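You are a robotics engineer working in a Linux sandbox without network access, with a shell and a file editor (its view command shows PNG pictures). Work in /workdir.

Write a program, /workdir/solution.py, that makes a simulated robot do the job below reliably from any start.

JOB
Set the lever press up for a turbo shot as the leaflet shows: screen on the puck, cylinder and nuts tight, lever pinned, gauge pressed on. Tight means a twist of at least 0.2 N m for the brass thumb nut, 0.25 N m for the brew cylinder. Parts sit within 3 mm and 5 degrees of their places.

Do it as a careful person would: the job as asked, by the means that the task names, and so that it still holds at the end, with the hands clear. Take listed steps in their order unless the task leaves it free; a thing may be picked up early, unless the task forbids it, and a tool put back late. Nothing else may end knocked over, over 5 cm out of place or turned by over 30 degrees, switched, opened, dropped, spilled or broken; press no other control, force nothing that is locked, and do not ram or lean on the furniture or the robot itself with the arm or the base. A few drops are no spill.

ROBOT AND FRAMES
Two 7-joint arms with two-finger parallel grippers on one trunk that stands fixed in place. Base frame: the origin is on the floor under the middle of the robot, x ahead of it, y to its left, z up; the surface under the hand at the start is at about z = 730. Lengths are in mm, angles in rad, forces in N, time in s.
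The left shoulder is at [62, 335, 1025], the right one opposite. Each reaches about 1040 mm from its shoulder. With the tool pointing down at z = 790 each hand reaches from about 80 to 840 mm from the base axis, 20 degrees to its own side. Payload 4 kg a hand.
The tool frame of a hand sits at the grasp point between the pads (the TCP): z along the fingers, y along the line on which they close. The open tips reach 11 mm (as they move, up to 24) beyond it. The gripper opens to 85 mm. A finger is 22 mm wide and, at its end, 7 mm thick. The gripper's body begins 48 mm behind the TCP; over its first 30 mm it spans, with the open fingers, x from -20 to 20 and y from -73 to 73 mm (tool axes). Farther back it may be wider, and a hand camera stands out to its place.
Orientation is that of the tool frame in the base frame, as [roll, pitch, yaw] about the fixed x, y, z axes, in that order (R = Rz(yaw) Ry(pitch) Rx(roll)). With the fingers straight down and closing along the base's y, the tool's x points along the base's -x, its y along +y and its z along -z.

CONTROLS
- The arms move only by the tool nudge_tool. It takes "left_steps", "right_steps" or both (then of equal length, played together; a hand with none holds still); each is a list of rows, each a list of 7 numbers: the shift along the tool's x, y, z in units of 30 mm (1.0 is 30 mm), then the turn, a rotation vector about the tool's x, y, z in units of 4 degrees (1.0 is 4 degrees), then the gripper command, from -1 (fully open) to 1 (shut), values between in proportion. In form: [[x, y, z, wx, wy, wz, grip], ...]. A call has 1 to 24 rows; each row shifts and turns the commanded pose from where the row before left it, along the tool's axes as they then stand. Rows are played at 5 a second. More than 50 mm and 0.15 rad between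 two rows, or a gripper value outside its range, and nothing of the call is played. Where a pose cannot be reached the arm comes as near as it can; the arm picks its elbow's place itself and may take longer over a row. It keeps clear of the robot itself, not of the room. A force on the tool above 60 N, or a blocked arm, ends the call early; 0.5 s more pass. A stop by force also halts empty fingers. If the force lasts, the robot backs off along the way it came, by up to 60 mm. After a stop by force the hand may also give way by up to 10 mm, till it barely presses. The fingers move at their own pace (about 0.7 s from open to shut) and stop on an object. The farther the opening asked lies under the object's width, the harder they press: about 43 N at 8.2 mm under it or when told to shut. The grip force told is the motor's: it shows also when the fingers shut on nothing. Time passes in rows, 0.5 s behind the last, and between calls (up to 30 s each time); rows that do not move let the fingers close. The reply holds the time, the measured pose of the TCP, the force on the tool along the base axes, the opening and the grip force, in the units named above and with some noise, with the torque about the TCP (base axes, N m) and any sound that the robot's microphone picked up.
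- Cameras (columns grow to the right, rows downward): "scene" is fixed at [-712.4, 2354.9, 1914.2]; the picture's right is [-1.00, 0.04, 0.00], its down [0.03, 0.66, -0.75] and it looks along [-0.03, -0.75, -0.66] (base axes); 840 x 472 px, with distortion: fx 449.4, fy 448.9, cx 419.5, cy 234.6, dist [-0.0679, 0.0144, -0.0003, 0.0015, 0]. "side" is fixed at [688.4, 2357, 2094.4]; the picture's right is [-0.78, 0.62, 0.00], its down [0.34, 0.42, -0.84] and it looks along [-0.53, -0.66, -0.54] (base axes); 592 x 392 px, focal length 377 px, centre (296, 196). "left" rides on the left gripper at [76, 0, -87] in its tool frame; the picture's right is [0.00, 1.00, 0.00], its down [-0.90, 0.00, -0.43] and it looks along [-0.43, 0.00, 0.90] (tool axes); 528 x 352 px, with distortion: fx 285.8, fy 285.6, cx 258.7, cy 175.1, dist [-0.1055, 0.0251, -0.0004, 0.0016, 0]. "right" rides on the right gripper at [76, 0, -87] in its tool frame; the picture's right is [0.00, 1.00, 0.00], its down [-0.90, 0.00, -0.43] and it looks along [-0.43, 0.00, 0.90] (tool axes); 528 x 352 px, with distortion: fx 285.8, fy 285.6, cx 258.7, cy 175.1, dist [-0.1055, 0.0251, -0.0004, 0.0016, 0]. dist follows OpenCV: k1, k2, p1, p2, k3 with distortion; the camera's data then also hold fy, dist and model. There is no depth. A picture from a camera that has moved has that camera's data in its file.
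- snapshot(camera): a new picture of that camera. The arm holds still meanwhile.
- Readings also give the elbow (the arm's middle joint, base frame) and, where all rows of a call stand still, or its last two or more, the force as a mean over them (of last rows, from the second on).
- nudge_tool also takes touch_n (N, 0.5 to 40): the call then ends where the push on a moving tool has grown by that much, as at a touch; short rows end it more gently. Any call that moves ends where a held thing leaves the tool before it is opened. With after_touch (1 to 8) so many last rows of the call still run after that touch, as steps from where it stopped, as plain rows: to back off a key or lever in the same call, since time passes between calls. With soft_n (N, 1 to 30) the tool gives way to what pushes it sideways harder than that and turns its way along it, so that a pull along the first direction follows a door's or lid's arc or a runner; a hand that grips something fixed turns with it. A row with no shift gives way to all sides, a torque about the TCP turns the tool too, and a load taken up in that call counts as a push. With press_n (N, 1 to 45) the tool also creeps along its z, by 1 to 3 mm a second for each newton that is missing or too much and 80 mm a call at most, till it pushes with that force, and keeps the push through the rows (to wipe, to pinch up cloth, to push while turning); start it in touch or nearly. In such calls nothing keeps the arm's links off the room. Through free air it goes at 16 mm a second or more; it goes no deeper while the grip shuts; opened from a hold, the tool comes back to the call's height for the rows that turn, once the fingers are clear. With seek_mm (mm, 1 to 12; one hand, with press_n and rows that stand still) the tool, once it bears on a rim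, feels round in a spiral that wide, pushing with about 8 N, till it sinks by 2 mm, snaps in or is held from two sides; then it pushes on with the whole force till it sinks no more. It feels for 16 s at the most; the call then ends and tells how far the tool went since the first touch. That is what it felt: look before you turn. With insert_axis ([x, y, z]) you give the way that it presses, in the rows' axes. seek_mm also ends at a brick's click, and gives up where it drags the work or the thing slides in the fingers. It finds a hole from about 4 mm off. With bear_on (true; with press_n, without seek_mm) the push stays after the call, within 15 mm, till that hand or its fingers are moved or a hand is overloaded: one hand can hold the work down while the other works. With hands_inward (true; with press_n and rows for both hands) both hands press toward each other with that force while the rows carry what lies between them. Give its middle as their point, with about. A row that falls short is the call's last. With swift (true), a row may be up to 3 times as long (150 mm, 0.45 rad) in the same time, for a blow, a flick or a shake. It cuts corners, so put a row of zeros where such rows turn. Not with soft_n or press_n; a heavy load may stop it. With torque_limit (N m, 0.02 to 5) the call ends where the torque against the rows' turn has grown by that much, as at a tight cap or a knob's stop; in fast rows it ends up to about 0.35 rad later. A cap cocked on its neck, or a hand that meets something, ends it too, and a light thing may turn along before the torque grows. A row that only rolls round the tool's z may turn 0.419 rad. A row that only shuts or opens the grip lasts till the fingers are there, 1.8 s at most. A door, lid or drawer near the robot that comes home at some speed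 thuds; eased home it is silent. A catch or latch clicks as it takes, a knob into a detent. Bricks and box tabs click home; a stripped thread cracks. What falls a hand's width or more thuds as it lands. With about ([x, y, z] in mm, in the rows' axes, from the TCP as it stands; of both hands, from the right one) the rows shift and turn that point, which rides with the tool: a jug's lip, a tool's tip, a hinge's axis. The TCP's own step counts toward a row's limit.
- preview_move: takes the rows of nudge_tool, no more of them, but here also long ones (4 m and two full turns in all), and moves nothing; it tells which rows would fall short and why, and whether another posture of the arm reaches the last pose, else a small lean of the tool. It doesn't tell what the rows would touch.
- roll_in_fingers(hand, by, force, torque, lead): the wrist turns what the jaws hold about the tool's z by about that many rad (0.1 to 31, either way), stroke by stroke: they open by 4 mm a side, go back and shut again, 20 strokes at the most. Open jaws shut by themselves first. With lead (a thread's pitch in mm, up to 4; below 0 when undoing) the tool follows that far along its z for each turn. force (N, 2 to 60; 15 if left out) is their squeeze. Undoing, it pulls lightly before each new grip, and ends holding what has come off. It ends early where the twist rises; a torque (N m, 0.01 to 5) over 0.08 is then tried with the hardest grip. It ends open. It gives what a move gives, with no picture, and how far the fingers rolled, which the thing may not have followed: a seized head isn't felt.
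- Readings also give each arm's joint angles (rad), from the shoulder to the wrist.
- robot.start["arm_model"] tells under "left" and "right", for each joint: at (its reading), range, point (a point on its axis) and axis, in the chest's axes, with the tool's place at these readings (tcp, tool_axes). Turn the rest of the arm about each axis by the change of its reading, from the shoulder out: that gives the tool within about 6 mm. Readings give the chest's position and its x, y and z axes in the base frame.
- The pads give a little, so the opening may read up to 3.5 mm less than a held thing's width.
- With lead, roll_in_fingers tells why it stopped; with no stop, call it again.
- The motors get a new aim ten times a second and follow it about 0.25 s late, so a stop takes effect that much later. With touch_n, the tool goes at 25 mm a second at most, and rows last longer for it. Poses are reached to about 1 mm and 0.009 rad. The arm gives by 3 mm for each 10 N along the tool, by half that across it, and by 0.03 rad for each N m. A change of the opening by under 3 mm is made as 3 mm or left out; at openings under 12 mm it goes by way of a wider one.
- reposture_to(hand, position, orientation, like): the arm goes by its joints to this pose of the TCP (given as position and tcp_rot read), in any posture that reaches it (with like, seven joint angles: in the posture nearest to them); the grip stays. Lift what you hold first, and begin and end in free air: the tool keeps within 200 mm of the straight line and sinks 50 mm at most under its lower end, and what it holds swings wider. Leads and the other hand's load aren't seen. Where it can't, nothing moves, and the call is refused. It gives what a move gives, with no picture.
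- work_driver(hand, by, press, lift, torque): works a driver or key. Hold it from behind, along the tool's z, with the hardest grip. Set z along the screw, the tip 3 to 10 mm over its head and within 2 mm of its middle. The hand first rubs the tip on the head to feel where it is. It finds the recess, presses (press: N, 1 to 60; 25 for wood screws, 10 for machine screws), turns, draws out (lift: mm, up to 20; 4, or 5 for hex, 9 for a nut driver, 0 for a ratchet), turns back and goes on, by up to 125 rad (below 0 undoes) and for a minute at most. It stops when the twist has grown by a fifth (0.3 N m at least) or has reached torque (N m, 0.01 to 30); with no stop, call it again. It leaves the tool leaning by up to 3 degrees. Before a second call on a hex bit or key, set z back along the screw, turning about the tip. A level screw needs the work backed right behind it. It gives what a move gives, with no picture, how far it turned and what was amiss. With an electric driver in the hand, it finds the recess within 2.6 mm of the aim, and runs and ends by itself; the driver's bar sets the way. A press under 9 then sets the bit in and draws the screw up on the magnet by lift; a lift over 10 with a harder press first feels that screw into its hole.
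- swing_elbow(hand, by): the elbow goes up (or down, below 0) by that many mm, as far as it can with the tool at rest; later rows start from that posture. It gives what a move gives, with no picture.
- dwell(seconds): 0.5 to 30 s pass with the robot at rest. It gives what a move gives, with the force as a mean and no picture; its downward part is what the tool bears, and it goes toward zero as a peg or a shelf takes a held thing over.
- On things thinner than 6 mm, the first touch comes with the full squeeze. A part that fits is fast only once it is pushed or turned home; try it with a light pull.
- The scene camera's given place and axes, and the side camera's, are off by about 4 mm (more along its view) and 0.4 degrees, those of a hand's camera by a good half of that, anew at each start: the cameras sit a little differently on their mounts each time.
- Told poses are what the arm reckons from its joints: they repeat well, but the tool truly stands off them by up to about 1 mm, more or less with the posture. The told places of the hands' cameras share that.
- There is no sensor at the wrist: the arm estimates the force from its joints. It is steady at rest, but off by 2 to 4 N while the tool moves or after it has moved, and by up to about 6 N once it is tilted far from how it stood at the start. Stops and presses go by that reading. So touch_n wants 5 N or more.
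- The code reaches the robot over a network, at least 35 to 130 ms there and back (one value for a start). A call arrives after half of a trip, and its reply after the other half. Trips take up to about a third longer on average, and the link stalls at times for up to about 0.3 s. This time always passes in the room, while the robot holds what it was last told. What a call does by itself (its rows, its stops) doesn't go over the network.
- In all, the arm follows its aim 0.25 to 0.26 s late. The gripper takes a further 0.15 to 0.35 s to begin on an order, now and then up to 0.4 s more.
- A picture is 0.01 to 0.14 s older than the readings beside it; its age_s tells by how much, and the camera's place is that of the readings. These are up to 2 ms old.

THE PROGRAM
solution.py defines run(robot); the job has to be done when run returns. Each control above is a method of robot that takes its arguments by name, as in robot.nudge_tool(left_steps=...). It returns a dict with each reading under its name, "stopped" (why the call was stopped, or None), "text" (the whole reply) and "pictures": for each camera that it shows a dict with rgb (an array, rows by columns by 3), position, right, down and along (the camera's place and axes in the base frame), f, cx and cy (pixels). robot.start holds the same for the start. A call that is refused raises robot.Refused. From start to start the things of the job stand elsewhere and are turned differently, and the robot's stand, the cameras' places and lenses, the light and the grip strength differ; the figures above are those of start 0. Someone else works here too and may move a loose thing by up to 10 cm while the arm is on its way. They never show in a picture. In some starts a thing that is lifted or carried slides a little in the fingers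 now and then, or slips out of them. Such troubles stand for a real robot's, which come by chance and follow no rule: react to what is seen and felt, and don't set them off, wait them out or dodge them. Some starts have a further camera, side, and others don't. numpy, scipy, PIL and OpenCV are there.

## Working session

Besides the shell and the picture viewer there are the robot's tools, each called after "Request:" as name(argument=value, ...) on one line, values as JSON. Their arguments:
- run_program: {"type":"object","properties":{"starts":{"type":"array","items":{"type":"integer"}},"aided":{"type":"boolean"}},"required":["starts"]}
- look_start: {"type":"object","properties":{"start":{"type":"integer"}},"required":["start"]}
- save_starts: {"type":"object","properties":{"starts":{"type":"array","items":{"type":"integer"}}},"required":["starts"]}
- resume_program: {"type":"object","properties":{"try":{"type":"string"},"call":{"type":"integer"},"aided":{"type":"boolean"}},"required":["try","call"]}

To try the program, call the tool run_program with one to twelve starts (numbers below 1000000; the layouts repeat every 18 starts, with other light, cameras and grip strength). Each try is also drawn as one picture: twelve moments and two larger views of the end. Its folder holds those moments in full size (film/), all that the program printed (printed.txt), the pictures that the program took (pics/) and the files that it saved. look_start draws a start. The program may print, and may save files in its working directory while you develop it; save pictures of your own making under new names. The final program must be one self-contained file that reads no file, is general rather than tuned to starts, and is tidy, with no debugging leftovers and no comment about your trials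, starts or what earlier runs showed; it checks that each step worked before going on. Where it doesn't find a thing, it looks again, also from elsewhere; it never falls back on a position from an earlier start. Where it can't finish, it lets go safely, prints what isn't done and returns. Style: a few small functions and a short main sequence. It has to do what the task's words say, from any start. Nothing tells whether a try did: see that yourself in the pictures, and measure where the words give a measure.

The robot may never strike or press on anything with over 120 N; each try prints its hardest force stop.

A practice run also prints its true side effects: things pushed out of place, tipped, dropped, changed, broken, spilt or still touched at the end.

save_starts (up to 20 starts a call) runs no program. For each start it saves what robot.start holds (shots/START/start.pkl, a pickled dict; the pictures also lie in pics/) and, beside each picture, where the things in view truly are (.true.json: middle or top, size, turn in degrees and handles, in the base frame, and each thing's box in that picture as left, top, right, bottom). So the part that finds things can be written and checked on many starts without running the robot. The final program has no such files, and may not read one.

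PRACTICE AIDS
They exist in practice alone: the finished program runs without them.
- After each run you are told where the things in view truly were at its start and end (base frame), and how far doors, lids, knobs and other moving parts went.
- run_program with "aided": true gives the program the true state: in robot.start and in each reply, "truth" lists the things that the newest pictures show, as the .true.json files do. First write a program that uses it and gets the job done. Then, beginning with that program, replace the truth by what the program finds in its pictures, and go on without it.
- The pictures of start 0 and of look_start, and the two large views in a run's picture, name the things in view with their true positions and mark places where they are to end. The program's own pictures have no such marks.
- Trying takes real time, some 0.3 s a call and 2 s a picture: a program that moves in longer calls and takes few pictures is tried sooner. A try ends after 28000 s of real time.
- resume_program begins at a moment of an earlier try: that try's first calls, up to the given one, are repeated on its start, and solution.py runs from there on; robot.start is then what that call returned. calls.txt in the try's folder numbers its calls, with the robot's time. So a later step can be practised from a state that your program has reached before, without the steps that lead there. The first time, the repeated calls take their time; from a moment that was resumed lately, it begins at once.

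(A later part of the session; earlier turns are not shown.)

```bash
cd /workdir; cat src/j_moves.py
```

```text
# ---------------------------------------------------------------- taking and putting

def examine(cell, hand, part, hover):
    """Looks at a loose part from beside and from the hovering pose, and corrects its pose."""
    before, centre = part.frame, at(*part.frame[:3, 3])
    sides = [raised(centre @ rz(turn) @ inv(centre) @ hover, 40) for turn in (70, -70, 35, -35)]
    sides = [pose for pose in sides if awkwardness(hand, [hover, pose]) and cell.clearance(hand, [pose]) > 15]
    views = []
    for pose in sides[:1] + [hover]:
        cell.travel(hand, pose)
        views.append(look(hand))
    merit = settle(part, views, cell.things(part), 2.5) / SURE[part.kind]
    if merit < 0.75 or merit < 0.96 and not part.studied:
        part.lose()
        raise Trouble(f"the {part.kind} is not as it was thought to lie")
    if part.kind == "gauge":
        read_needle(part, views)
    if gap(before, part.frame)[0] > 8 or gap(before, part.frame)[1] > 15:
        raise Trouble(f"the {part.kind} lies differently than it seemed")


def approach(hand, goal):
    """Brings the open fingers from their hovering pose to the goal, unless they touch something first."""
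    hand.slide(goal @ at(z=-HOVER))
    hand.follow([goal @ at(z=-back) for back in (*range(HOVER - 5, 10, -5), *range(10, -1, -2), 0)], touch_n=7)
    return gap(hand.pose, goal)[0] < 3


def back_off(hand, opening):
    hand.grip(opening)
    hand.slide(hand.aim @ at(z=-HOVER), 15)


def close_on(cell, part, plan):
    """Brings the open fingers around the part and shuts them; returns whether they hold it."""
    hand, grasp, goal = plan.hand, plan.grasp, plan.taken @ plan.grasp.pose
    hand.width = grasp.opening
    if gap(hand.pose, goal @ at(z=-HOVER))[0] > 15:
        cell.travel(hand, goal @ at(z=-HOVER))
    if not approach(hand, goal) or abs(hand.grip(0) - grasp.width) > 2.2:
        back_off(hand, grasp.opening)
        return False
    off = (inv(hand.pose) @ goal)[:3, 3]
    hand.load, hand.grasp, hand.hold = part, grasp, at(off[0], 0, off[2]) @ inv(grasp.pose)
    return True


def take(cell, part, plan):
    """Grips a part as planned and lifts it."""
    hand, grasp = plan.hand, plan.grasp
    way_round, hand.width = inv(part.pose) @ plan.taken, grasp.opening
    part.misses += 1
    examine(cell, hand, part, plan.taken @ grasp.pose @ at(z=-HOVER))
    plan = plan._replace(taken=part.pose @ way_round)
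    if cell.clearance(hand, [plan.taken @ grasp.pose], ignore=[part]) < -1:
        raise Trouble(f"there is no room to grip the {part.kind}")
    if not close_on(cell, part, plan):
        part.lose()
        raise Trouble(f"the fingers missed the {part.kind}")
    part.origin, part.misses = plan.taken, 0
    hand.slide(raised(hand.aim, 40), 12)


def hand_over(cell, hand):
    """Turns the load over by passing it to the other hand; returns the hand that has it then."""
    other, part = cell.other(hand), hand.load
    poses = [at(430, 0, 1160) @ rx(90 * hand.sign) @ spin for spin in SPINS]
    cell.park(other)
    cell.travel(hand, max(poses, key=lambda pose: min(hand.ease(pose), 1) + (pose @ hand.hold)[2, 2] + pose[2, 0] / 4))
    refit_load(cell, hand, [look(hand)])
    plan = not other.load and improvise(cell, part)
    if plan and close_on(cell, part, plan):
        release(hand)
        hand, other = other, hand
    cell.park(other)
    return hand


def advance(hand, place, entry, way=DOWNWARD, beyond=4):
    """Moves the load on until it touches, slowly where it may meet a rim or its seat; returns what is left to go."""
    goal, backs = place @ inv(hand.hold), [entry + 7]
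    while backs[-1] > -beyond:
        backs.append(max(backs[-1] - (5 if 12 < backs[-1] < entry - 5 else 2), -beyond))
    poses = [at(*-way * back) @ goal for back in backs]
    if not hand.slide(poses[0], 5, touch_n=7):
        hand.follow(poses, touch_n=6)
    return (place - hand.load.pose)[:3, 3] @ way


def feel_in(hand, place, fitting, way=DOWNWARD):
    """Brings the load into its seat, feeling for the way in where it meets a rim; draws back if that fails."""
    left = advance(hand, place, fitting.entry, way, 6 if fitting.pressed else 0)
    for _ in range(3):
        if left > fitting.slack and fitting.pressed:
            hand.press(way, 8, seek_mm=4)
            left, before = (place - hand.load.pose)[:3, 3] @ way, left
            if left > before - 1.5:
                break
    if -4 < left < max(fitting.slack, 3):
        return True
    out = at(*-way * (fitting.entry + 20 - left)) @ hand.aim
    caught_in_thread = hand.load.kind in THREADS and hand.slide(out, 4, touch_n=10)
    if not caught_in_thread:
        hand.slide(out, 10)
    return bool(caught_in_thread)


def release(hand):
    part, hand.load = hand.load, None
    back_off(hand, hand.grasp.opening)
    return part


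def set_down(cell, hand, suits=lambda: True):
    """Puts the load down at a free place, if possible at one that suits what is to come."""
    part, (places, others) = hand.load, itertools.tee(itertools.islice(free_places(cell, hand), 400))

    def suited(place):
        part.pose = place
        return suits()

    for place in [*itertools.islice(filter(suited, places), 1), *itertools.islice(others, 0, 30, 6), part.origin]:
        with contextlib.suppress(NoWay):
            hand.track_load()
            cell.travel(hand, raised(place, 35) @ inv(hand.hold))
            refit_load(cell, hand, [look(hand)])
            advance(hand, place, 3)
            release(hand).pose = place
            break
    else:
        raise NoWay(f"there is no way to put down the {part.kind}")
    cell.park(hand)
    if part.leans:
        part.lose()


def move(cell, part, suits=lambda: True):
    """Takes a part however it lies and puts it down upright, or more nearly so."""
    plan = part.misses < 3 and choose(cell, part, alike(part, raised(part.pose, 40)), cell.hands, GRASPS[part.kind])
    plan = plan if plan and plan.cost < 5 else improvise(cell, part) or plan
    if not plan:
        part.lose()
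        raise Trouble(f"no hand can take the {part.kind} as it lies")
    take(cell, part, plan)
    set_down(cell, hand_over(cell, plan.hand) if tilt(least_tilted(part, plan.grasp)) > 12 else plan.hand, suits)


def prepare(cell, part, runs, hands=None, styles=None):
    """A plan to bring a part through one of these runs; if there is none, it is first put somewhere handier."""
    hands, styles = hands or cell.hands, styles or GRASPS[part.kind]
    planned = functools.partial(choose, cell, part, runs, hands, styles)
    for _ in range(3):
        if part.pose is None:
            locate(cell, part)
        plan = part.misses < 3 and planned()
        if plan:
            return plan
        if all(best_run(cell, hand, part, grasp, runs)[1] is None for grasp in styles for hand in hands):
            raise NoWay(f"no hand gets to the place of the {part.kind}")
        move(cell, part, planned)
    raise Trouble(f"the {part.kind} does not lie handily yet")


def aim(cell, hand, seat, fitting):
    """Brings the load over its seat and measures both of them; returns the load's place."""
    base, point = cell["base"], np.array([*seat[:2, 3], fitting.height + fitting.entry])
    for _ in range(2):
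        cell.travel(hand, raised(base.pose @ seat, fitting.entry + OVER_SEAT) @ inv(hand.hold))
        views = [look(hand)]
        refit_load(cell, hand, views)
        if refit_press(cell, views, point, cell[fitting.mate]):
            return base.pose @ seat
        cell.park(hand)
        locate_press(cell)
    raise Trouble("the press is not where it was")


def insert(cell, hand, seat, fitting):
    """Puts the load into its seat. A nut takes the thread only one way up, so it is turned over if it does not."""
    kind = hand.load.kind
    if not any(feel_in(hand, aim(cell, hand, seat, fitting), fitting) for _ in range(3)):
        if kind == "nut":
            set_down(cell, hand_over(cell, hand))
        raise Trouble(f"the {kind} does not go into its seat")


# ---------------------------------------------------------------- screwing

def widest_stroke(cell, hand, part, grasp):
    """The widest turn about the part's axis that the open hand can make: its merit, its size and its first pose."""
    poses = [part.pose @ grasp.pose @ rz(angle) for angle in range(0, 360, 8)]
    free = [hand.ease(pose) > 0.2 and cell.clearance(hand, [pose], grasp.opening, [part], 3) > 2.5 for pose in poses]
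    count, first = max((((free * 2)[i:] + [False]).index(False), i) for i in range(len(poses)))
    spare = max(count - 26, 0)
    sweep, start = 8 * (count - spare - 1), poses[(first + spare // 2) % len(poses)]
    return sweep + 30 * min(hand.ease(start @ rz(sweep / 2)), 2), sweep, start


def rolls(start, degrees):
    count = int(abs(degrees) / 23) + 1
    return [start @ rz(degrees * (i + 1) / count) for i in range(count)]


def roll(hand, degrees, **options):
    """Turns the tool about its own axis; returns how far it got and whether it was stopped."""
    start = hand.aim
    stopped = hand.follow(rolls(start, degrees), **options)
    return (heading(start) - heading(hand.pose) - degrees / 2 + 180) % 360 - 180 + degrees / 2, stopped


def regrip(hand, grasp, degrees):
    """Opens, turns back, shuts again and bears down a little."""
    poses = [hand.aim, raised(hand.aim, 1), *rolls(raised(hand.aim, 1), -degrees)]
    hand.follow(poses + [poses[-1], raised(poses[-1], -1)], [grasp.opening] * len(poses) + [0, 0])
    return abs(hand["opening"] - grasp.width) < 3


def twist(hand, most, torque):
    """Turns on in small steps till the twist reads over this torque; returns how far that was, and whether it does."""
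    twists = []
    for _ in range(int(most // 3)):
        roll(hand, 3)
        twists.append(hand["ft_torque"][2])
        if len(twists) >= 4 and np.mean(twists[-4:]) > torque + 0.2 * (len(twists) < 6):
            return 3 * len(twists), True
    return 3 * len(twists), False


def screw(hand, thread, grasp, sweep):
    """Turns the part between the open fingers, stroke by stroke; returns whether it came tight."""
    idle, total, angle, stopped, tight_at = [], 0, 0, None, -np.inf
    while total < 360 * (thread.turns + 2) and regrip(hand, grasp, angle):
        idle.append(hand["ft_torque"][2])
        if stopped:
            (angle, tight), stopped = twist(hand, min(sweep, 45), np.mean(idle) + thread.torque + 0.06), None
            if tight and (total > 360 * thread.turns - 30 or total < tight_at + 100):
                roll(hand, -thread.play)
                return True
            tight_at = total if tight else tight_at
        else:
            angle, stopped = roll(hand, sweep, torque_limit=0.3)
        total += max(angle, 20)
    return False


def tighten(cell, part, thread):
    """Screws a part home that stands on its thread; returns the hand that did it."""
    grasp, base = thread.grasp, cell["base"]
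    (_, sweep, start), hand = max(((widest_stroke(cell, hand, part, grasp), hand) for hand in cell.hands),
                                  key=lambda pair: pair[0][0])
    if sweep < 24:
        raise NoWay(f"there is no room to turn the {part.kind}")
    start, hand.width = inv(base.pose) @ start, grasp.opening
    cell.travel(hand, base.pose @ start @ at(z=-HOVER))
    refit_press(cell, [look(hand)], (inv(base.pose) @ part.frame)[:3, 3])
    tight = approach(hand, base.pose @ start) and screw(hand, thread, grasp, sweep)
    back_off(hand, grasp.opening)
    if not tight:
        raise Trouble(f"the {part.kind} does not come tight")
    return hand


# ---------------------------------------------------------------- lever and pin, with both hands

HINGE, PIN_HOME, DROOP = at(POST_X, 0, 240), at(y=-4), ry(1.5)


def room_between(hand, pose, other, other_pose):
    """Roughly the room between the two hands and between their arms."""
    points = apply(inv(pose) @ other_pose, other.points(30))
    arms = nearest(hand.bones(pose), other.bones(other_pose)) - 120
    return min(distance(WRIST + fingers(36), points).min(), arms)


def plan_hinge(cell):
    """For lever and pin each the run of poses, the hand and the grasp, so that both hands have room at the hinge."""
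    lever, pin, hinge = cell["lever"], cell["pin"], cell["base"].pose @ HINGE
    lever_run, options = [raised(hinge, 1), raised(hinge, 55)], []
    pin_runs = alike(pin, hinge @ PIN_HOME, hinge @ at(y=-50))

    def cost(part, hand, grasp, run):
        taking = best_run(cell, hand, part, grasp, alike(part, part.pose), 4)[0]
        return grasp.cost + taking + best_run(cell, hand, part, grasp, [run])[0]

    for hand in cell.hands:
        other = cell.other(hand)
        levers = [(cost(lever, hand, grasp, lever_run), grasp) for grasp in GRASPS["lever"]]
        pins = [(cost(pin, other, grasp, run), grasp, run) for grasp in GRASPS["pin"] for run in pin_runs
                if tilt(run[0] @ grasp.pose @ DOWN) < 62]
        for (first, grasp), (second, pin_grasp, run) in itertools.product(levers, pins):
            if first + second < np.inf:
                room = room_between(hand, hinge @ grasp.pose, other, run[0] @ pin_grasp.pose)
                if room > 8:
                    options.append((first + second + max(45 - room, 0) / 12,
                                    ([lever_run], [hand], [grasp]), ([run], [other], [pin_grasp])))
    if not options:
        raise NoWay("the hands have no room together at the hinge")
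    return min(options, key=lambda option: option[0])[1:]


def hinge_offset(cell, views):
    """Where the views show the post's hole, and the lever's pose relative to that."""
    base, bridge, lever = cell["base"], cell["bridge"], cell["lever"]
    if not refit_press(cell, views, HINGE[:3, 3], bridge):
        raise Trouble("the hinge cannot be seen")
    fit([bridge], views, base.pose @ HINGE, [0.7, 0.3, 1, 0.1, 0.2, 0.1], cell.things(bridge))
    hole = bridge.pose @ inv(bridge.seat) @ HINGE
    fit([lever], views, hole @ at(x=40), [2, 0.4, 2, 0.3, 2, 0.3], cell.things(lever))
    cell.move_press(base.pose)
    if likeness([lever], views, cell.things(lever))[0] < 0.5 * SURE["lever"]:
        raise Trouble("the lever does not lie level at the hinge")
    return hole, inv(hole) @ lever.pose


def align_lever(cell, holder, viewer):
    """Shifts the lever till the other hand's camera shows its hole before the post's; returns that hole's pose."""
    hinge = cell["base"].pose @ HINGE
    back = heading(hinge) + 90
    beside = apply(hinge, np.array([-45, 0, 0]))
    if not viewpoint(cell, viewer, beside, [back, back - 20, back - 35, back + 15], [20, 30, 40, 50], 170):
        return hinge
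    for _ in range(4):
        hole, off = hinge_offset(cell, [look(viewer)])
        if np.hypot(off[0, 3], off[2, 3]) < 0.5:
            break
        off = at(off[0, 3], 0, off[2, 3]) @ spun([0, rotvec(off)[1], 0])
        holder.follow(line(holder.aim, hole @ inv(off) @ inv(hole) @ holder.aim, 2))
    return hole
```

```bash
cd /workdir; cat src/k_job.py
```

```text
# ---------------------------------------------------------------- the job

Fitting = collections.namedtuple("Fitting", "height mate entry drop slack pressed", defaults=(0, 0, 2.5, True))
Thread = collections.namedtuple("Thread", "depth turns torque play grasp")
FITTINGS = {"scale": Fitting(24, "base", 3, slack=0), "glass": Fitting(39, "base", slack=4),
            "pillar": Fitting(24, "base", 139), "bridge": Fitting(134, "base", 29), "nut": Fitting(153, "bridge", 10),
            "portafilter": Fitting(123.5, "bridge", 22), "basket": Fitting(146, "portafilter", 12, 8.5),
            "screen": Fitting(164, "basket", 0, 9.5, 4), "cylinder": Fitting(164.5, "portafilter", 5, slack=2),
            "piston": Fitting(173, "cylinder", 43), "lever": Fitting(240, "bridge", 19, slack=5, pressed=False),
            "pin": Fitting(240, "bridge", 28), "gauge": Fitting(252.5, "piston", 6)}
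THREADS = {"nut": Thread(7, 6, 0.2, 0, *grasps((0, 0, 3.5), 2.5, 27.3, spare=9)),
           "cylinder": Thread(4, 1, 0.25, 3.7, *grasps((0, 0, 46), 16, 57.4, spare=9))}


def part_for(cell, kind, seat):
    """The part of this kind that is in a seat, or else the one outside of the press that lies nearest to it."""
    parts = [part for part in cell.parts if part.kind == kind and (part.seat is None or gap(part.seat, seat)[0] < 20)]
    return min(parts, key=lambda part: np.inf if part.pose is None else gap(part.pose, cell["base"].pose @ seat)[0])


def seat_in_press(cell, part, seat):
    part.seat, part.pose = seat, cell["base"].pose @ seat


def confirm(cell, part, seat):
    """Sends the handier hand to look whether a part is in a seat."""
    seat_in_press(cell, part, seat)
    for hand in sorted(cell.hands, key=lambda hand: gap(hand.pose, part.pose)[0]):
        if viewpoint(cell, hand, part.frame[:3, 3], AROUND[::2], (60, 75), 200):
            return inspect(cell, hand, part)
    raise NoWay(f"no camera gets a view of the {part.kind}")


def press_home(cell, hand, part):
    """Presses on the middle of a part with the fingertips, harder and harder; returns whether it snapped on."""
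    hand.width, top = 16, at(*part.pose[:2, 3], part.top())
    poses = [top @ spin @ ry(lean) @ DOWN @ at(10 * np.sign(lean), 0, -tip(16)) for spin in SPINS for lean in LEANS]
    goal = min(poses, key=lambda pose: (awkwardness(hand, [pose, pose @ at(z=-HOVER)]) or np.inf)
               + gap(hand.pose, pose)[1] / 200 + tilt(pose @ DOWN) / 30)
    cell.travel(hand, goal @ at(z=-HOVER))
    approach(hand, goal)
    for force in (20, 30, 38, 45):
        if "snap" not in hand.sounds:
            hand.press(DOWNWARD, force)
    hand.slide(goal @ at(z=-HOVER), 10)
    hand.grip(60)
    return "snap" in hand.sounds


def install(cell, kind, x=0, y=0):
    """Brings a part to its seat in the press, and checks that it sits there."""
    fitting, base = FITTINGS[kind], cell["base"]
    seat = at(x, y, fitting.height)
    part, place = part_for(cell, kind, seat), base.pose @ raised(seat, fitting.drop)
    if part.seat is not None or part.pose is None and part.fell_near(place):
        return confirm(cell, part, seat)
    plan = prepare(cell, part, alike(part, raised(place, 1), raised(place, fitting.entry + OVER_SEAT)))
    hand, held_seat = plan.hand, inv(base.pose) @ raised(plan.placed, -1)
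    take(cell, part, plan)
    hand.sounds = ""
    insert(cell, hand, held_seat, fitting)
    seat_in_press(cell, release(hand), seat)
    if kind == "gauge" and not press_home(cell, hand, part):
        part.seat = None
        raise Trouble("the gauge does not snap on")
    return inspect(cell, hand, part)


def screw_down(cell, kind, x=0):
    """Screws a part home, and checks that it has gone down."""
    thread, start = THREADS[kind], at(x, 0, FITTINGS[kind].height)
    part = part_for(cell, kind, start)
    seat_in_press(cell, part, raised(start, -thread.depth / 2))
    hand = tighten(cell, part, thread)
    seat_in_press(cell, part, raised(start, -thread.depth))
    inspect(cell, hand, part)


def clear_front(cell):
    """Moves the parts away that the portafilter's handle would cover."""
    for part in cell.loose():
        if part.kind != "portafilter" and under_handle(cell, part.frame[None, :3, 3]):
            move(cell, part)


def push_pin(cell, holder, pusher, seat):
    """Pushes the pin through the lever, which the other hand holds on the post."""
    for _ in range(3):
        holder.follow([holder.aim])
        place = align_lever(cell, holder, pusher) @ seat
        cell.travel(pusher, place @ at(y=-45) @ inv(pusher.hold))
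        refit_load(cell, pusher, [look(pusher)])
        if feel_in(pusher, place, FITTINGS["pin"], place[:3, 1]):
            return
    raise Trouble("the pin does not go through the hinge")


def draw_pin(cell, pin):
    """Pulls the pin out of the post again, and puts it down."""
    plan = choose(cell, pin, alike(pin, pin.pose @ at(y=-35)), cell.hands, GRASPS["pin"])
    if not plan:
        raise NoWay("no hand gets to the pin in the post")
    if not close_on(cell, pin, plan):
        raise Trouble("the fingers missed the pin in the post")
    pin.seat = None
    plan.hand.slide(at(*-35 * pin.pose[:3, 1]) @ plan.hand.aim, 3)
    set_down(cell, plan.hand)


def hinge_lever(cell):
    """One hand holds the lever on the post while the other pushes the pin through both."""
    lever, pin = cell["lever"], cell["pin"]
    if pin.seat is not None:
        with contextlib.suppress(Trouble):
            return confirm(cell, lever, HINGE @ DROOP)
        lever.pose = lever.seat = None
        locate(cell, lever)
        draw_pin(cell, pin)
    for part in (lever, pin):
        if part.pose is None:
            locate(cell, part)
    for_lever, for_pin = plan_hinge(cell)
    prepare(cell, lever, *for_lever)
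    pin_plan = prepare(cell, pin, *for_pin)
    pusher, pin_seat = pin_plan.hand, inv(cell["base"].pose @ HINGE) @ pin_plan.placed
    take(cell, pin, pin_plan)
    cell.park(pusher)
    holder = cell.other(pusher)
    take(cell, lever, prepare(cell, lever, *for_lever))
    insert(cell, holder, HINGE, FITTINGS["lever"])
    try:
        push_pin(cell, holder, pusher, pin_seat)
    except Trouble:
        cell.park(pusher)
        holder.slide(raised(holder.aim, 50), 10)
        raise
    seat_in_press(cell, release(pusher), HINGE @ PIN_HOME)
    cell.park(pusher)
    seat_in_press(cell, release(holder), HINGE @ DROOP)
    return inspect(cell, holder, lever)


def recover(cell):
    """Leaves both hands empty and out of the way."""
    for hand in sorted(cell.hands, key=lambda hand: (hand.load is not None, -gap(hand.pose, hand.home)[0])):
        if cell.clearance(hand, [hand.pose]) < 0:
            hand.slide(raised(hand.aim, 40), 5, touch_n=8)
        if hand.load:
            set_down(cell, hand)
        cell.park(hand)


def attempt(cell, step, *arguments):
    """Does a step, and tries again after any trouble."""
    for _ in range(9):
        try:
            recover(cell)
            step(cell, *arguments)
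            return True
        except Trouble as trouble:
            print(f"Trouble: {trouble}.")
    return False


def get_ready(cell):
    """Finds the board and the base, and whatever else shows."""
    for kind in ("board", "base"):
        if cell[kind].pose is None:
            locate(cell, cell[kind])


STEPS = [("finding the parts", get_ready), ("scale", install, "scale", 0, -12), ("glass", install, "glass"),
         ("left pillar", install, "pillar", -ROD_X), ("right pillar", install, "pillar", ROD_X),
         ("bridge", install, "bridge"),
         ("left nut", install, "nut", -ROD_X), ("left nut tight", screw_down, "nut", -ROD_X),
         ("right nut", install, "nut", ROD_X), ("right nut tight", screw_down, "nut", ROD_X),
         ("room for the handle", clear_front), ("portafilter", install, "portafilter"),
         ("basket", install, "basket"), ("screen", install, "screen"),
         ("cylinder", install, "cylinder"), ("cylinder tight", screw_down, "cylinder"),
         ("piston", install, "piston"), ("lever and pin", hinge_lever), ("gauge", install, "gauge")]


def run(robot):
    cell = Cell(robot)
    for hand in reversed(cell.hands):
        hand.reposture(hand.home)
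    for index, (_, step, *arguments) in enumerate(STEPS):
        if not attempt(cell, step, *arguments):
            print("Not done:", ", ".join(name for name, *_ in STEPS[index:]))
            break
    attempt(cell, recover)
```

```bash
cd /workdir; cat src/a_base.py src/b_solid.py src/c_parts.py
```

```text
import collections
import contextlib
import copy
import functools
import itertools

import cv2
import numpy as np
from scipy.spatial.transform import Rotation


# ---------------------------------------------------------------- poses (4 x 4, mm)

def at(x=0.0, y=0.0, z=0.0):
    pose = np.eye(4)
    pose[:3, 3] = x, y, z
    return pose


def spun(rotvec):
    pose = np.eye(4)
    pose[:3, :3] = cv2.Rodrigues(np.asarray(rotvec, float))[0]
    return pose


def rx(deg):
    return spun([np.radians(deg), 0, 0])


def ry(deg):
    return spun([0, np.radians(deg), 0])


def rz(deg):
    return spun([0, 0, np.radians(deg)])


def inv(pose):
    return np.linalg.inv(pose)


def apply(pose, points):
    return points @ pose[:3, :3].T + pose[:3, 3]


def unit(v):
    return v / np.maximum(np.linalg.norm(v, axis=-1, keepdims=True), 1e-9)


def nearest(points, others):
    return np.linalg.norm(points[:, None] - others, axis=2).min()


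def rotvec(pose):
    return Rotation.from_matrix(pose[:3, :3]).as_rotvec()


def gap(a, b):
    """Distance (mm) and angle (degrees) between two poses."""
    return np.linalg.norm(a[:3, 3] - b[:3, 3]), np.degrees(np.linalg.norm(rotvec(inv(a) @ b)))


def between(a, b, share):
    pose = a @ spun(rotvec(inv(a) @ b) * share)
    pose[:3, 3] = a[:3, 3] + share * (b[:3, 3] - a[:3, 3])
    return pose


def raised(pose, mm):
    return at(z=mm) @ pose


def heading(pose):
    return np.degrees(np.arctan2(pose[1, 0], pose[0, 0]))


def tilt(pose):
    return np.degrees(np.arccos(np.clip(pose[2, 2], -1, 1)))


# ---------------------------------------------------------------- solids

class Solid:
    """An upright prism over a rounded rectangle or a circle, perhaps bored or tapered."""

    def __init__(self, paint, half, corner, lo, hi, frame=None, bore=0.0, taper=0.0, edges="lsh"):
        self.paint, self.corner, self.lo, self.hi = paint, corner, lo, hi
        self.core = np.array(half, float) - corner
        self.frame = np.eye(4) if frame is None else frame
        self.local = inv(self.frame)
        self.bore, self.taper, self.edges = bore, taper, edges
        self.rim, self.outward = self.perimeter()

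    def perimeter(self, spacing=2.5):
        points, normals = [], []
        arc = int(np.ceil(max(self.corner * np.pi / 2 / spacing, 3) - 0.3)) if self.corner else 0
        for quarter in range(4):
            turn = rz(90 * quarter)[:2, :2]
            a, b = self.core if quarter % 2 == 0 else self.core[::-1]
            side = int(np.ceil(2 * b / spacing - 0.3))
            for share in (np.arange(side) + 0.5) / max(side, 1):
                points.append(turn @ [a + self.corner, b * (2 * share - 1)])
                normals.append(turn[:, 0])
            for angle in (np.arange(arc) + 0.5) / max(arc, 1) * np.pi / 2:
                normals.append(turn @ [np.cos(angle), np.sin(angle)])
                points.append(turn @ [a, b] + self.corner * normals[-1])
        return np.array(points), np.array(normals)

    def ring(self, z):
        flat = self.rim + self.outward * self.taper * (z - self.lo)
        return np.c_[flat, np.full(len(flat), z)]

    def distance(self, points):
        p = apply(self.local, points)
        u, v = np.abs(p[..., 0]) - self.core[0], np.abs(p[..., 1]) - self.core[1]
        across = np.hypot(np.maximum(u, 0), np.maximum(v, 0)) + np.minimum(np.maximum(u, v), 0)
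        across -= self.corner + self.taper * (np.clip(p[..., 2], self.lo, self.hi) - self.lo)
        if self.bore:
            across = np.maximum(across, self.bore - np.hypot(p[..., 0], p[..., 1]))
        along = np.maximum(self.lo - p[..., 2], p[..., 2] - self.hi)
        outside = np.hypot(np.maximum(across, 0), np.maximum(along, 0))
        return outside + np.minimum(np.maximum(across, along), 0)

    def depth_crossed(self, points, eye):
        """How far the line of sight from each point to the eye runs inside the solid."""
        p = apply(self.local, points)
        way = apply(self.local, eye) - p + 1e-7
        half = self.core + self.corner - 0.1
        a, b = ([*-half, self.lo + 0.1] - p) / way, ([*half, self.hi - 0.1] - p) / way
        flat = (way[:, :2] ** 2).sum(axis=1)
        nearest = -(p[:, :2] * way[:, :2]).sum(axis=1) / flat
        miss = ((p[:, :2] + nearest[:, None] * way[:, :2]) ** 2).sum(axis=1)
        outer, inner = (np.sqrt(np.maximum(radius**2 - miss, 0) / flat)
                        for radius in (np.hypot(*self.core) + self.corner - 0.1, self.bore * 1.02))
        enter = np.maximum(np.minimum(a, b).max(axis=1).clip(0), nearest - outer)
        leave = np.minimum(np.maximum(a, b).min(axis=1).clip(None, 1), nearest + outer)
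        hollow = np.minimum(leave, nearest + inner) - np.maximum(enter, nearest - inner)
        return (leave - enter - hollow.clip(0)) * np.linalg.norm(way, axis=1)

    def outline(self, eye):
        """Points and directions of the low rim (l), sides (s), high rim (h) and bore, seen from eye."""
        eye = apply(self.local, eye)
        around = np.c_[-self.outward[:, 1], self.outward[:, 0], np.zeros(len(self.rim))]
        points, tangents = [np.zeros((0, 3))], [np.zeros((0, 3))]
        for mark, z in (("l", self.lo), ("h", self.hi)):
            if mark in self.edges:
                points.append(self.ring(z))
                tangents.append(around)
            if self.bore and mark.upper() in self.edges:
                some = slice(None, None, 1 if self.bore > 10 else 2)
                points.append(np.c_[self.outward * self.bore, np.full(len(around), z)][some])
                tangents.append(around[some])
        if "s" in self.edges:
            count = int(np.ceil((self.hi - self.lo) / 2.5 - 0.3)) or 1
            z = self.lo + (self.hi - self.lo) * (np.arange(count) + 0.5) / count
            radius = self.corner + self.taper * (z - self.lo)
            radius_at_eye = self.corner + self.taper * (eye[2] - self.lo)
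            for signs, turn in itertools.product(((1, 1), (1, -1), (-1, 1), (-1, -1)), (1, -1)):
                to_eye = eye[:2] - self.core * signs
                cosine = radius_at_eye / max(np.linalg.norm(to_eye), 1e-6)
                angle = np.arctan2(to_eye[1], to_eye[0]) + turn * np.arccos(np.clip(cosine, -1, 1))
                normal = np.array([np.cos(angle), np.sin(angle)])
                if abs(cosine) < 0.95 and (normal * signs >= 0).all():
                    points.append(np.c_[self.core * signs + radius[:, None] * normal, z])
                    tangents.append(np.tile([*(normal * self.taper), 1], (count, 1)))
        return apply(self.frame, np.vstack(points)), np.vstack(tangents) @ self.frame[:3, :3].T

    def skin(self, spacing):
        """Evenly spread points of the surface, with their normals."""
        step = max(1, round(spacing / 2.5))
        rings = max(1, round((self.hi - self.lo) / spacing))
        walls = [self.lo + (self.hi - self.lo) * (i + 0.5) / rings for i in range(rings)]
        sideways = np.c_[self.outward, np.zeros(len(self.rim))]
        points = [self.ring(z)[i % step::step] for i, z in enumerate(walls)]
        normals = [sideways[i % step::step] for i in range(rings)]
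        for z, up in ((self.lo, -1), (self.hi, 1)):
            half = self.core + self.corner + self.taper * (z - self.lo)
            counts = np.maximum(np.round(2 * half / spacing), 1).astype(int)
            axes = [h * ((np.arange(n) + 0.5) / n * 2 - 1) for h, n in zip(half, counts)]
            grid = np.array([(x, y, z) for x in axes[0] for y in axes[1]])
            grid = grid[self.distance(apply(self.frame, grid)) < 1e-6]
            points.append(grid)
            normals.append(np.tile([0, 0, up], (len(grid), 1)))
        return apply(self.frame, np.vstack(points)), np.vstack(normals) @ self.frame[:3, :3].T


class Wire:
    """A line through these corners that shows as an edge, but hides nothing and is in nobody's way."""

    paint = None

    def __init__(self, *corners):
        points, tangents = [], []
        for a, b in itertools.pairwise(np.array(corners, float)):
            count = int(np.linalg.norm(b - a) / 2 + 0.7)
            points += [a + (b - a) * (i + 0.5) / count for i in range(count)]
            tangents += [unit(b - a)] * count
        self.edge = np.array(points), np.array(tangents)

    def outline(self, eye):
        return self.edge


def disc(paint, radius, lo, hi, frame=None, **more):
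    return Solid(paint, (radius, radius), radius, lo, hi, frame, **more)


def block(paint, xs, ys, zs, corner=0.0, **more):
    half = (xs[1] - xs[0]) / 2, (ys[1] - ys[0]) / 2
    return Solid(paint, half, corner, *zs, at(sum(xs) / 2, sum(ys) / 2), **more)


def distance(solids, points):
    return np.min([solid.distance(points) for solid in solids], axis=0)


def hidden(solids, points, eye):
    """Which points have one of the solids between them and the eye."""
    blocked = np.zeros(len(points), bool)
    for solid in solids:
        if solid.paint not in (None, "glass"):
            blocked |= solid.depth_crossed(points, eye) > 0.2
    return blocked


# ---------------------------------------------------------------- the parts
# Every part's frame has x to the right, y to the back and z up, as it sits in the finished press.

ALONG_X, ALONG_Y = ry(90), rx(-90)
SIDES = (-1, 1)
ROD_X, ROD_TOP, POST_X, HINGE_Z, NEEDLE = 100, 163, -54, 106, 220
TULIP = (0, 16.5), (16, 27.4), (29, 27), (48, 22.3), (61.7, 24.1)

SHAPES = {
    "base": [block("black", (-120, 120), (-78.5, 61.5), (7, 24), 12)]
    + [disc("steel", 3.7, 24, ROD_TOP, at(ROD_X * k), edges="sh") for k in SIDES],
    "scale": [block("steel", (-28.8, 28.8), (-50, 50), (0, 13.4), 7.2),
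              block("grey", (-26.8, 26.8), (-22.6, 47), (13.4, 14.8), 5, edges="h"),
              block("black", (-25, 25), (-44, -28.2), (13.4, 13.9), edges="h")],
    "glass": [disc("glass", radius, lo, hi, taper=(upper - radius) / (hi - lo), edges=edges)
              for ((lo, radius), (hi, upper)), edges in zip(itertools.pairwise(TULIP), ("ls", "ls", "s", "sh"))],
    "pillar": [disc("walnut", 10.7, 0, 110, bore=4.5, edges="lshLH")],
    "bridge": [disc("red", 42.7, 0, 12, bore=31.25, edges="lshH"),
               block("red", (POST_X - 7.7, POST_X + 7.7), (-6.25, 6.25), (12, 101), edges="s"),
               disc("red", 7.3, -6.25, 6.25, at(POST_X, 0, HINGE_Z) @ ALONG_Y, bore=3.5, edges="lshLH")]
    + [block("red", sorted((35 * k, 94 * k)), (-10.8, 10.8), (0, 12), edges="lh") for k in SIDES]
    + [disc("red", 11.9, 0, 12, at(ROD_X * k), bore=4.55, edges="lshH") for k in SIDES]
    + [block("red", sorted((6.7 * k, 12.9 * k)), (-41, -36), (12, 22.6), edges="sh") for k in SIDES],
    "nut": [disc("brass", 13.6, 0, 13.8, bore=4.1, edges="lshLH")],
    "portafilter": [disc("steel", 30.6, 0, 21, bore=27.6, edges="ls"), disc("steel", 34, 21, 25, bore=27.6),
                    disc("steel", 31.1, 25, 43.5, bore=27.7, edges="shH"),
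                    block("steel", (-4.8, 4.8), (-55.5, -31), (26, 35.5), edges="lh"),
                    disc("black", 10.7, -106.5, -55.5, at(z=31.8) @ ALONG_Y),
                    disc("orange", 10.8, -140, -109, at(z=31.8) @ ALONG_Y)],
    "basket": [disc("steel", 26.6, 0, 22.7, bore=25.7, edges="ls"), disc("coffee", 25.6, 0.5, 18, edges=""),
               disc("steel", 29.8, 22.7, 23.6, bore=25.7, edges="hH")],
    "screen": [disc("grey", 24.6, 0, 1.6, edges="h")],
    "cylinder": [disc("steel", 34.6, 0, 11.4), disc("black", 28.6, 11.4, 56, bore=22.7, edges="lshH")],
    "piston": [disc("pale", 22.3, 0, 13.8), disc("steel", 8, 13.8, 52, edges="s"),
               disc("steel", 15.1, 52, 60), disc("steel", 5.5, 60, 85.5, edges="sh")],
    "lever": [block("steel", (85, 99), (-11, 11), (-7, 7)), disc("walnut", 10.9, 99, 201, ALONG_X)]
    + [block("steel", (5, 85), sorted((7.4 * k, 11.1 * k)), (-6.8, 6.8), edges="lh") for k in SIDES]
    + [disc("steel", 7, *sorted((7.4 * k, 11.1 * k)), ALONG_Y, bore=3.5, edges="lshLH") for k in SIDES],
    "pin": [disc("brass", 7.9, -21, -7, ALONG_Y), disc("steel", 2.9, -7, 21, ALONG_Y, edges="sh")],
    "gauge": [disc("brass", 8.7, 0, 9, bore=5.6, edges="ls"), disc("steel", 19.6, 9, 20.5, edges="ls"),
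              disc("pale", 18, 20.5, 22, edges="h")],
    "pads": [Wire((9.1, 42.4 * k, 9.9), (-10.2, 42.4 * k, 9.9), (-10.2, 42.4 * k, -24.5)) for k in SIDES]
    + [Wire(*((9.1, y * k, z) for y, z in ((45.4, 9.9), (45.4, -24.8), (50.7, -24.8), (50.7, 9.9), (42.4, 9.9))))
       for k in SIDES],
    "board": [block("wood", (-419.5, 419.5), (-159.5, 159.5), (-30, 0), 12, edges="h"),
              disc("rest", 4.8, 0, 7, at(372, 110), edges="h"), disc("rest", 12.5, 0, 11, at(365, -100), edges="")]
    + [Solid("rest", half, 0, 0, height, at(x, y), edges="h") for x, y, half, height in (
        (-353.5, 25.5, (5, 15), 8), (-208.5, 25.5, (5, 15), 8), (140, 122, (5, 15), 12), (295, 122, (5, 15), 9),
        (60, -100.5, (8, 5.5), 12), (60, -126, (8, 6), 2), (175, -128, (8.5, 5.7), 22))],
    "leaflet": [Solid("paper", (216, 1), 0, 0, 90, rx(-31), edges="ls"),
                Solid("unseen", (222, 25), 0, 0, 320, rx(-31) @ at(0, 26), edges="")],
}
FIXTURES = ("board", "leaflet", "base")
AXES = {"glass": 2, "pillar": 2, "nut": 2, "basket": 2, "screen": 2, "cylinder": 2, "piston": 2, "gauge": 2, "pin": 1}


@functools.cache
def surface(kind, spacing):
    """Points of a part's surface, their normals and their paints."""
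    skins = [(*solid.skin(spacing), solid.paint) for solid in SHAPES[kind] if solid.paint]
    return (np.vstack([np.zeros((0, 3))] + [points for points, _, _ in skins]),
            np.vstack([np.zeros((0, 3))] + [normals for _, normals, _ in skins]),
            np.array([paint for points, _, paint in skins for _ in points]))


class Part:
    def __init__(self, kind, pose=None):
        self.kind, self.pose, self.shape = kind, pose, SHAPES[kind]
        self.seat = self.origin = self.last_seen = self.over = None
        self.searches = self.misses = 0
        self.hints, self.studied = [], False
        self.solids = [solid for solid in self.shape if solid.paint]
        self.points = surface(kind, 5)[0]
        self.box = self.points.min(axis=0, initial=0) - 3, self.points.max(axis=0, initial=0) + 3
        self.middle, self.size = np.mean(self.box, axis=0), np.linalg.norm(self.box[1] - self.box[0])

    @property
    def frame(self):
        """The part's axes, through its middle."""
        return self.pose @ at(*self.middle)

    @property
    def leans(self):
        return np.abs(self.pose[2, :3]).max() < np.cos(np.radians(12))

    def play(self, mm):
        """The shifts and turns along the part's axes that move its surface by about so much."""
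        half = (self.box[1] - self.box[0]) / 2
        turns = np.degrees(1.3 * mm / np.sqrt(half @ half - half**2))
        if self.kind in AXES:
            turns[AXES[self.kind]] = 1e-3
        return np.r_[mm * np.where(half > 4 * np.median(half), 3, 1), turns]

    def lose(self):
        self.last_seen, self.pose, self.seat, self.studied = self.frame[:2, 3], None, None, False

    def fell_near(self, place):
        """Whether the part was lost over this place, and has not been looked for there."""
        over, self.over = self.over, None
        return over is not None and np.linalg.norm(over - place[:2, 3]) < 40

    def top(self):
        return apply(self.pose, self.points)[:, 2].max()

    def foot(self, pose):
        """The height at which the part stands in this pose."""
        return pose[2, 3] if self.kind in FIXTURES else apply(pose, self.points)[:, 2].min()

    def clearance(self, points, enough):
        """The least distance of these points from the part, if that is under enough."""
        p = apply(inv(self.pose), points)
        p = p[((p > self.box[0] - enough) & (p < self.box[1] + enough)).all(axis=1)]
        return min(distance(self.solids, p).min(), enough) if len(p) else enough

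    def hides(self, points, eye):
        way = eye - points
        to_middle = apply(self.pose, self.middle) - points
        share = ((to_middle * way).sum(axis=1) / (way * way).sum(axis=1)).clip(0, 1)
        near = np.linalg.norm(to_middle - share[:, None] * way, axis=1) < self.size / 2
        if near.any():
            local = inv(self.pose)
            near[near] = hidden(self.solids, apply(local, points[near]), apply(local, eye))
        return near

    def outline(self, eye):
        """Points of the part's edges as seen from eye, hidden or not, and the edges' directions."""
        points, tangents = zip(*(solid.outline(apply(inv(self.pose), eye)) for solid in self.shape))
        return apply(self.pose, np.vstack(points)), np.vstack(tangents) @ self.pose[:3, :3].T

    def patches(self, eye):
        """Points that face the eye, and their paints; steel that mirrors the table is left out."""
        points, normals, paints = surface(self.kind, 3 if self.size < 80 else 5 if self.size < 500 else 10)
        points, normals = apply(self.pose, points), normals @ self.pose[:3, :3].T
        facing = (unit(eye - points) * normals).sum(axis=1) > 0.3
        facing &= (paints != "unseen") & ((paints != "steel") | (normals[:, 2] > 0.7))
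        return points[facing], paints[facing]
```

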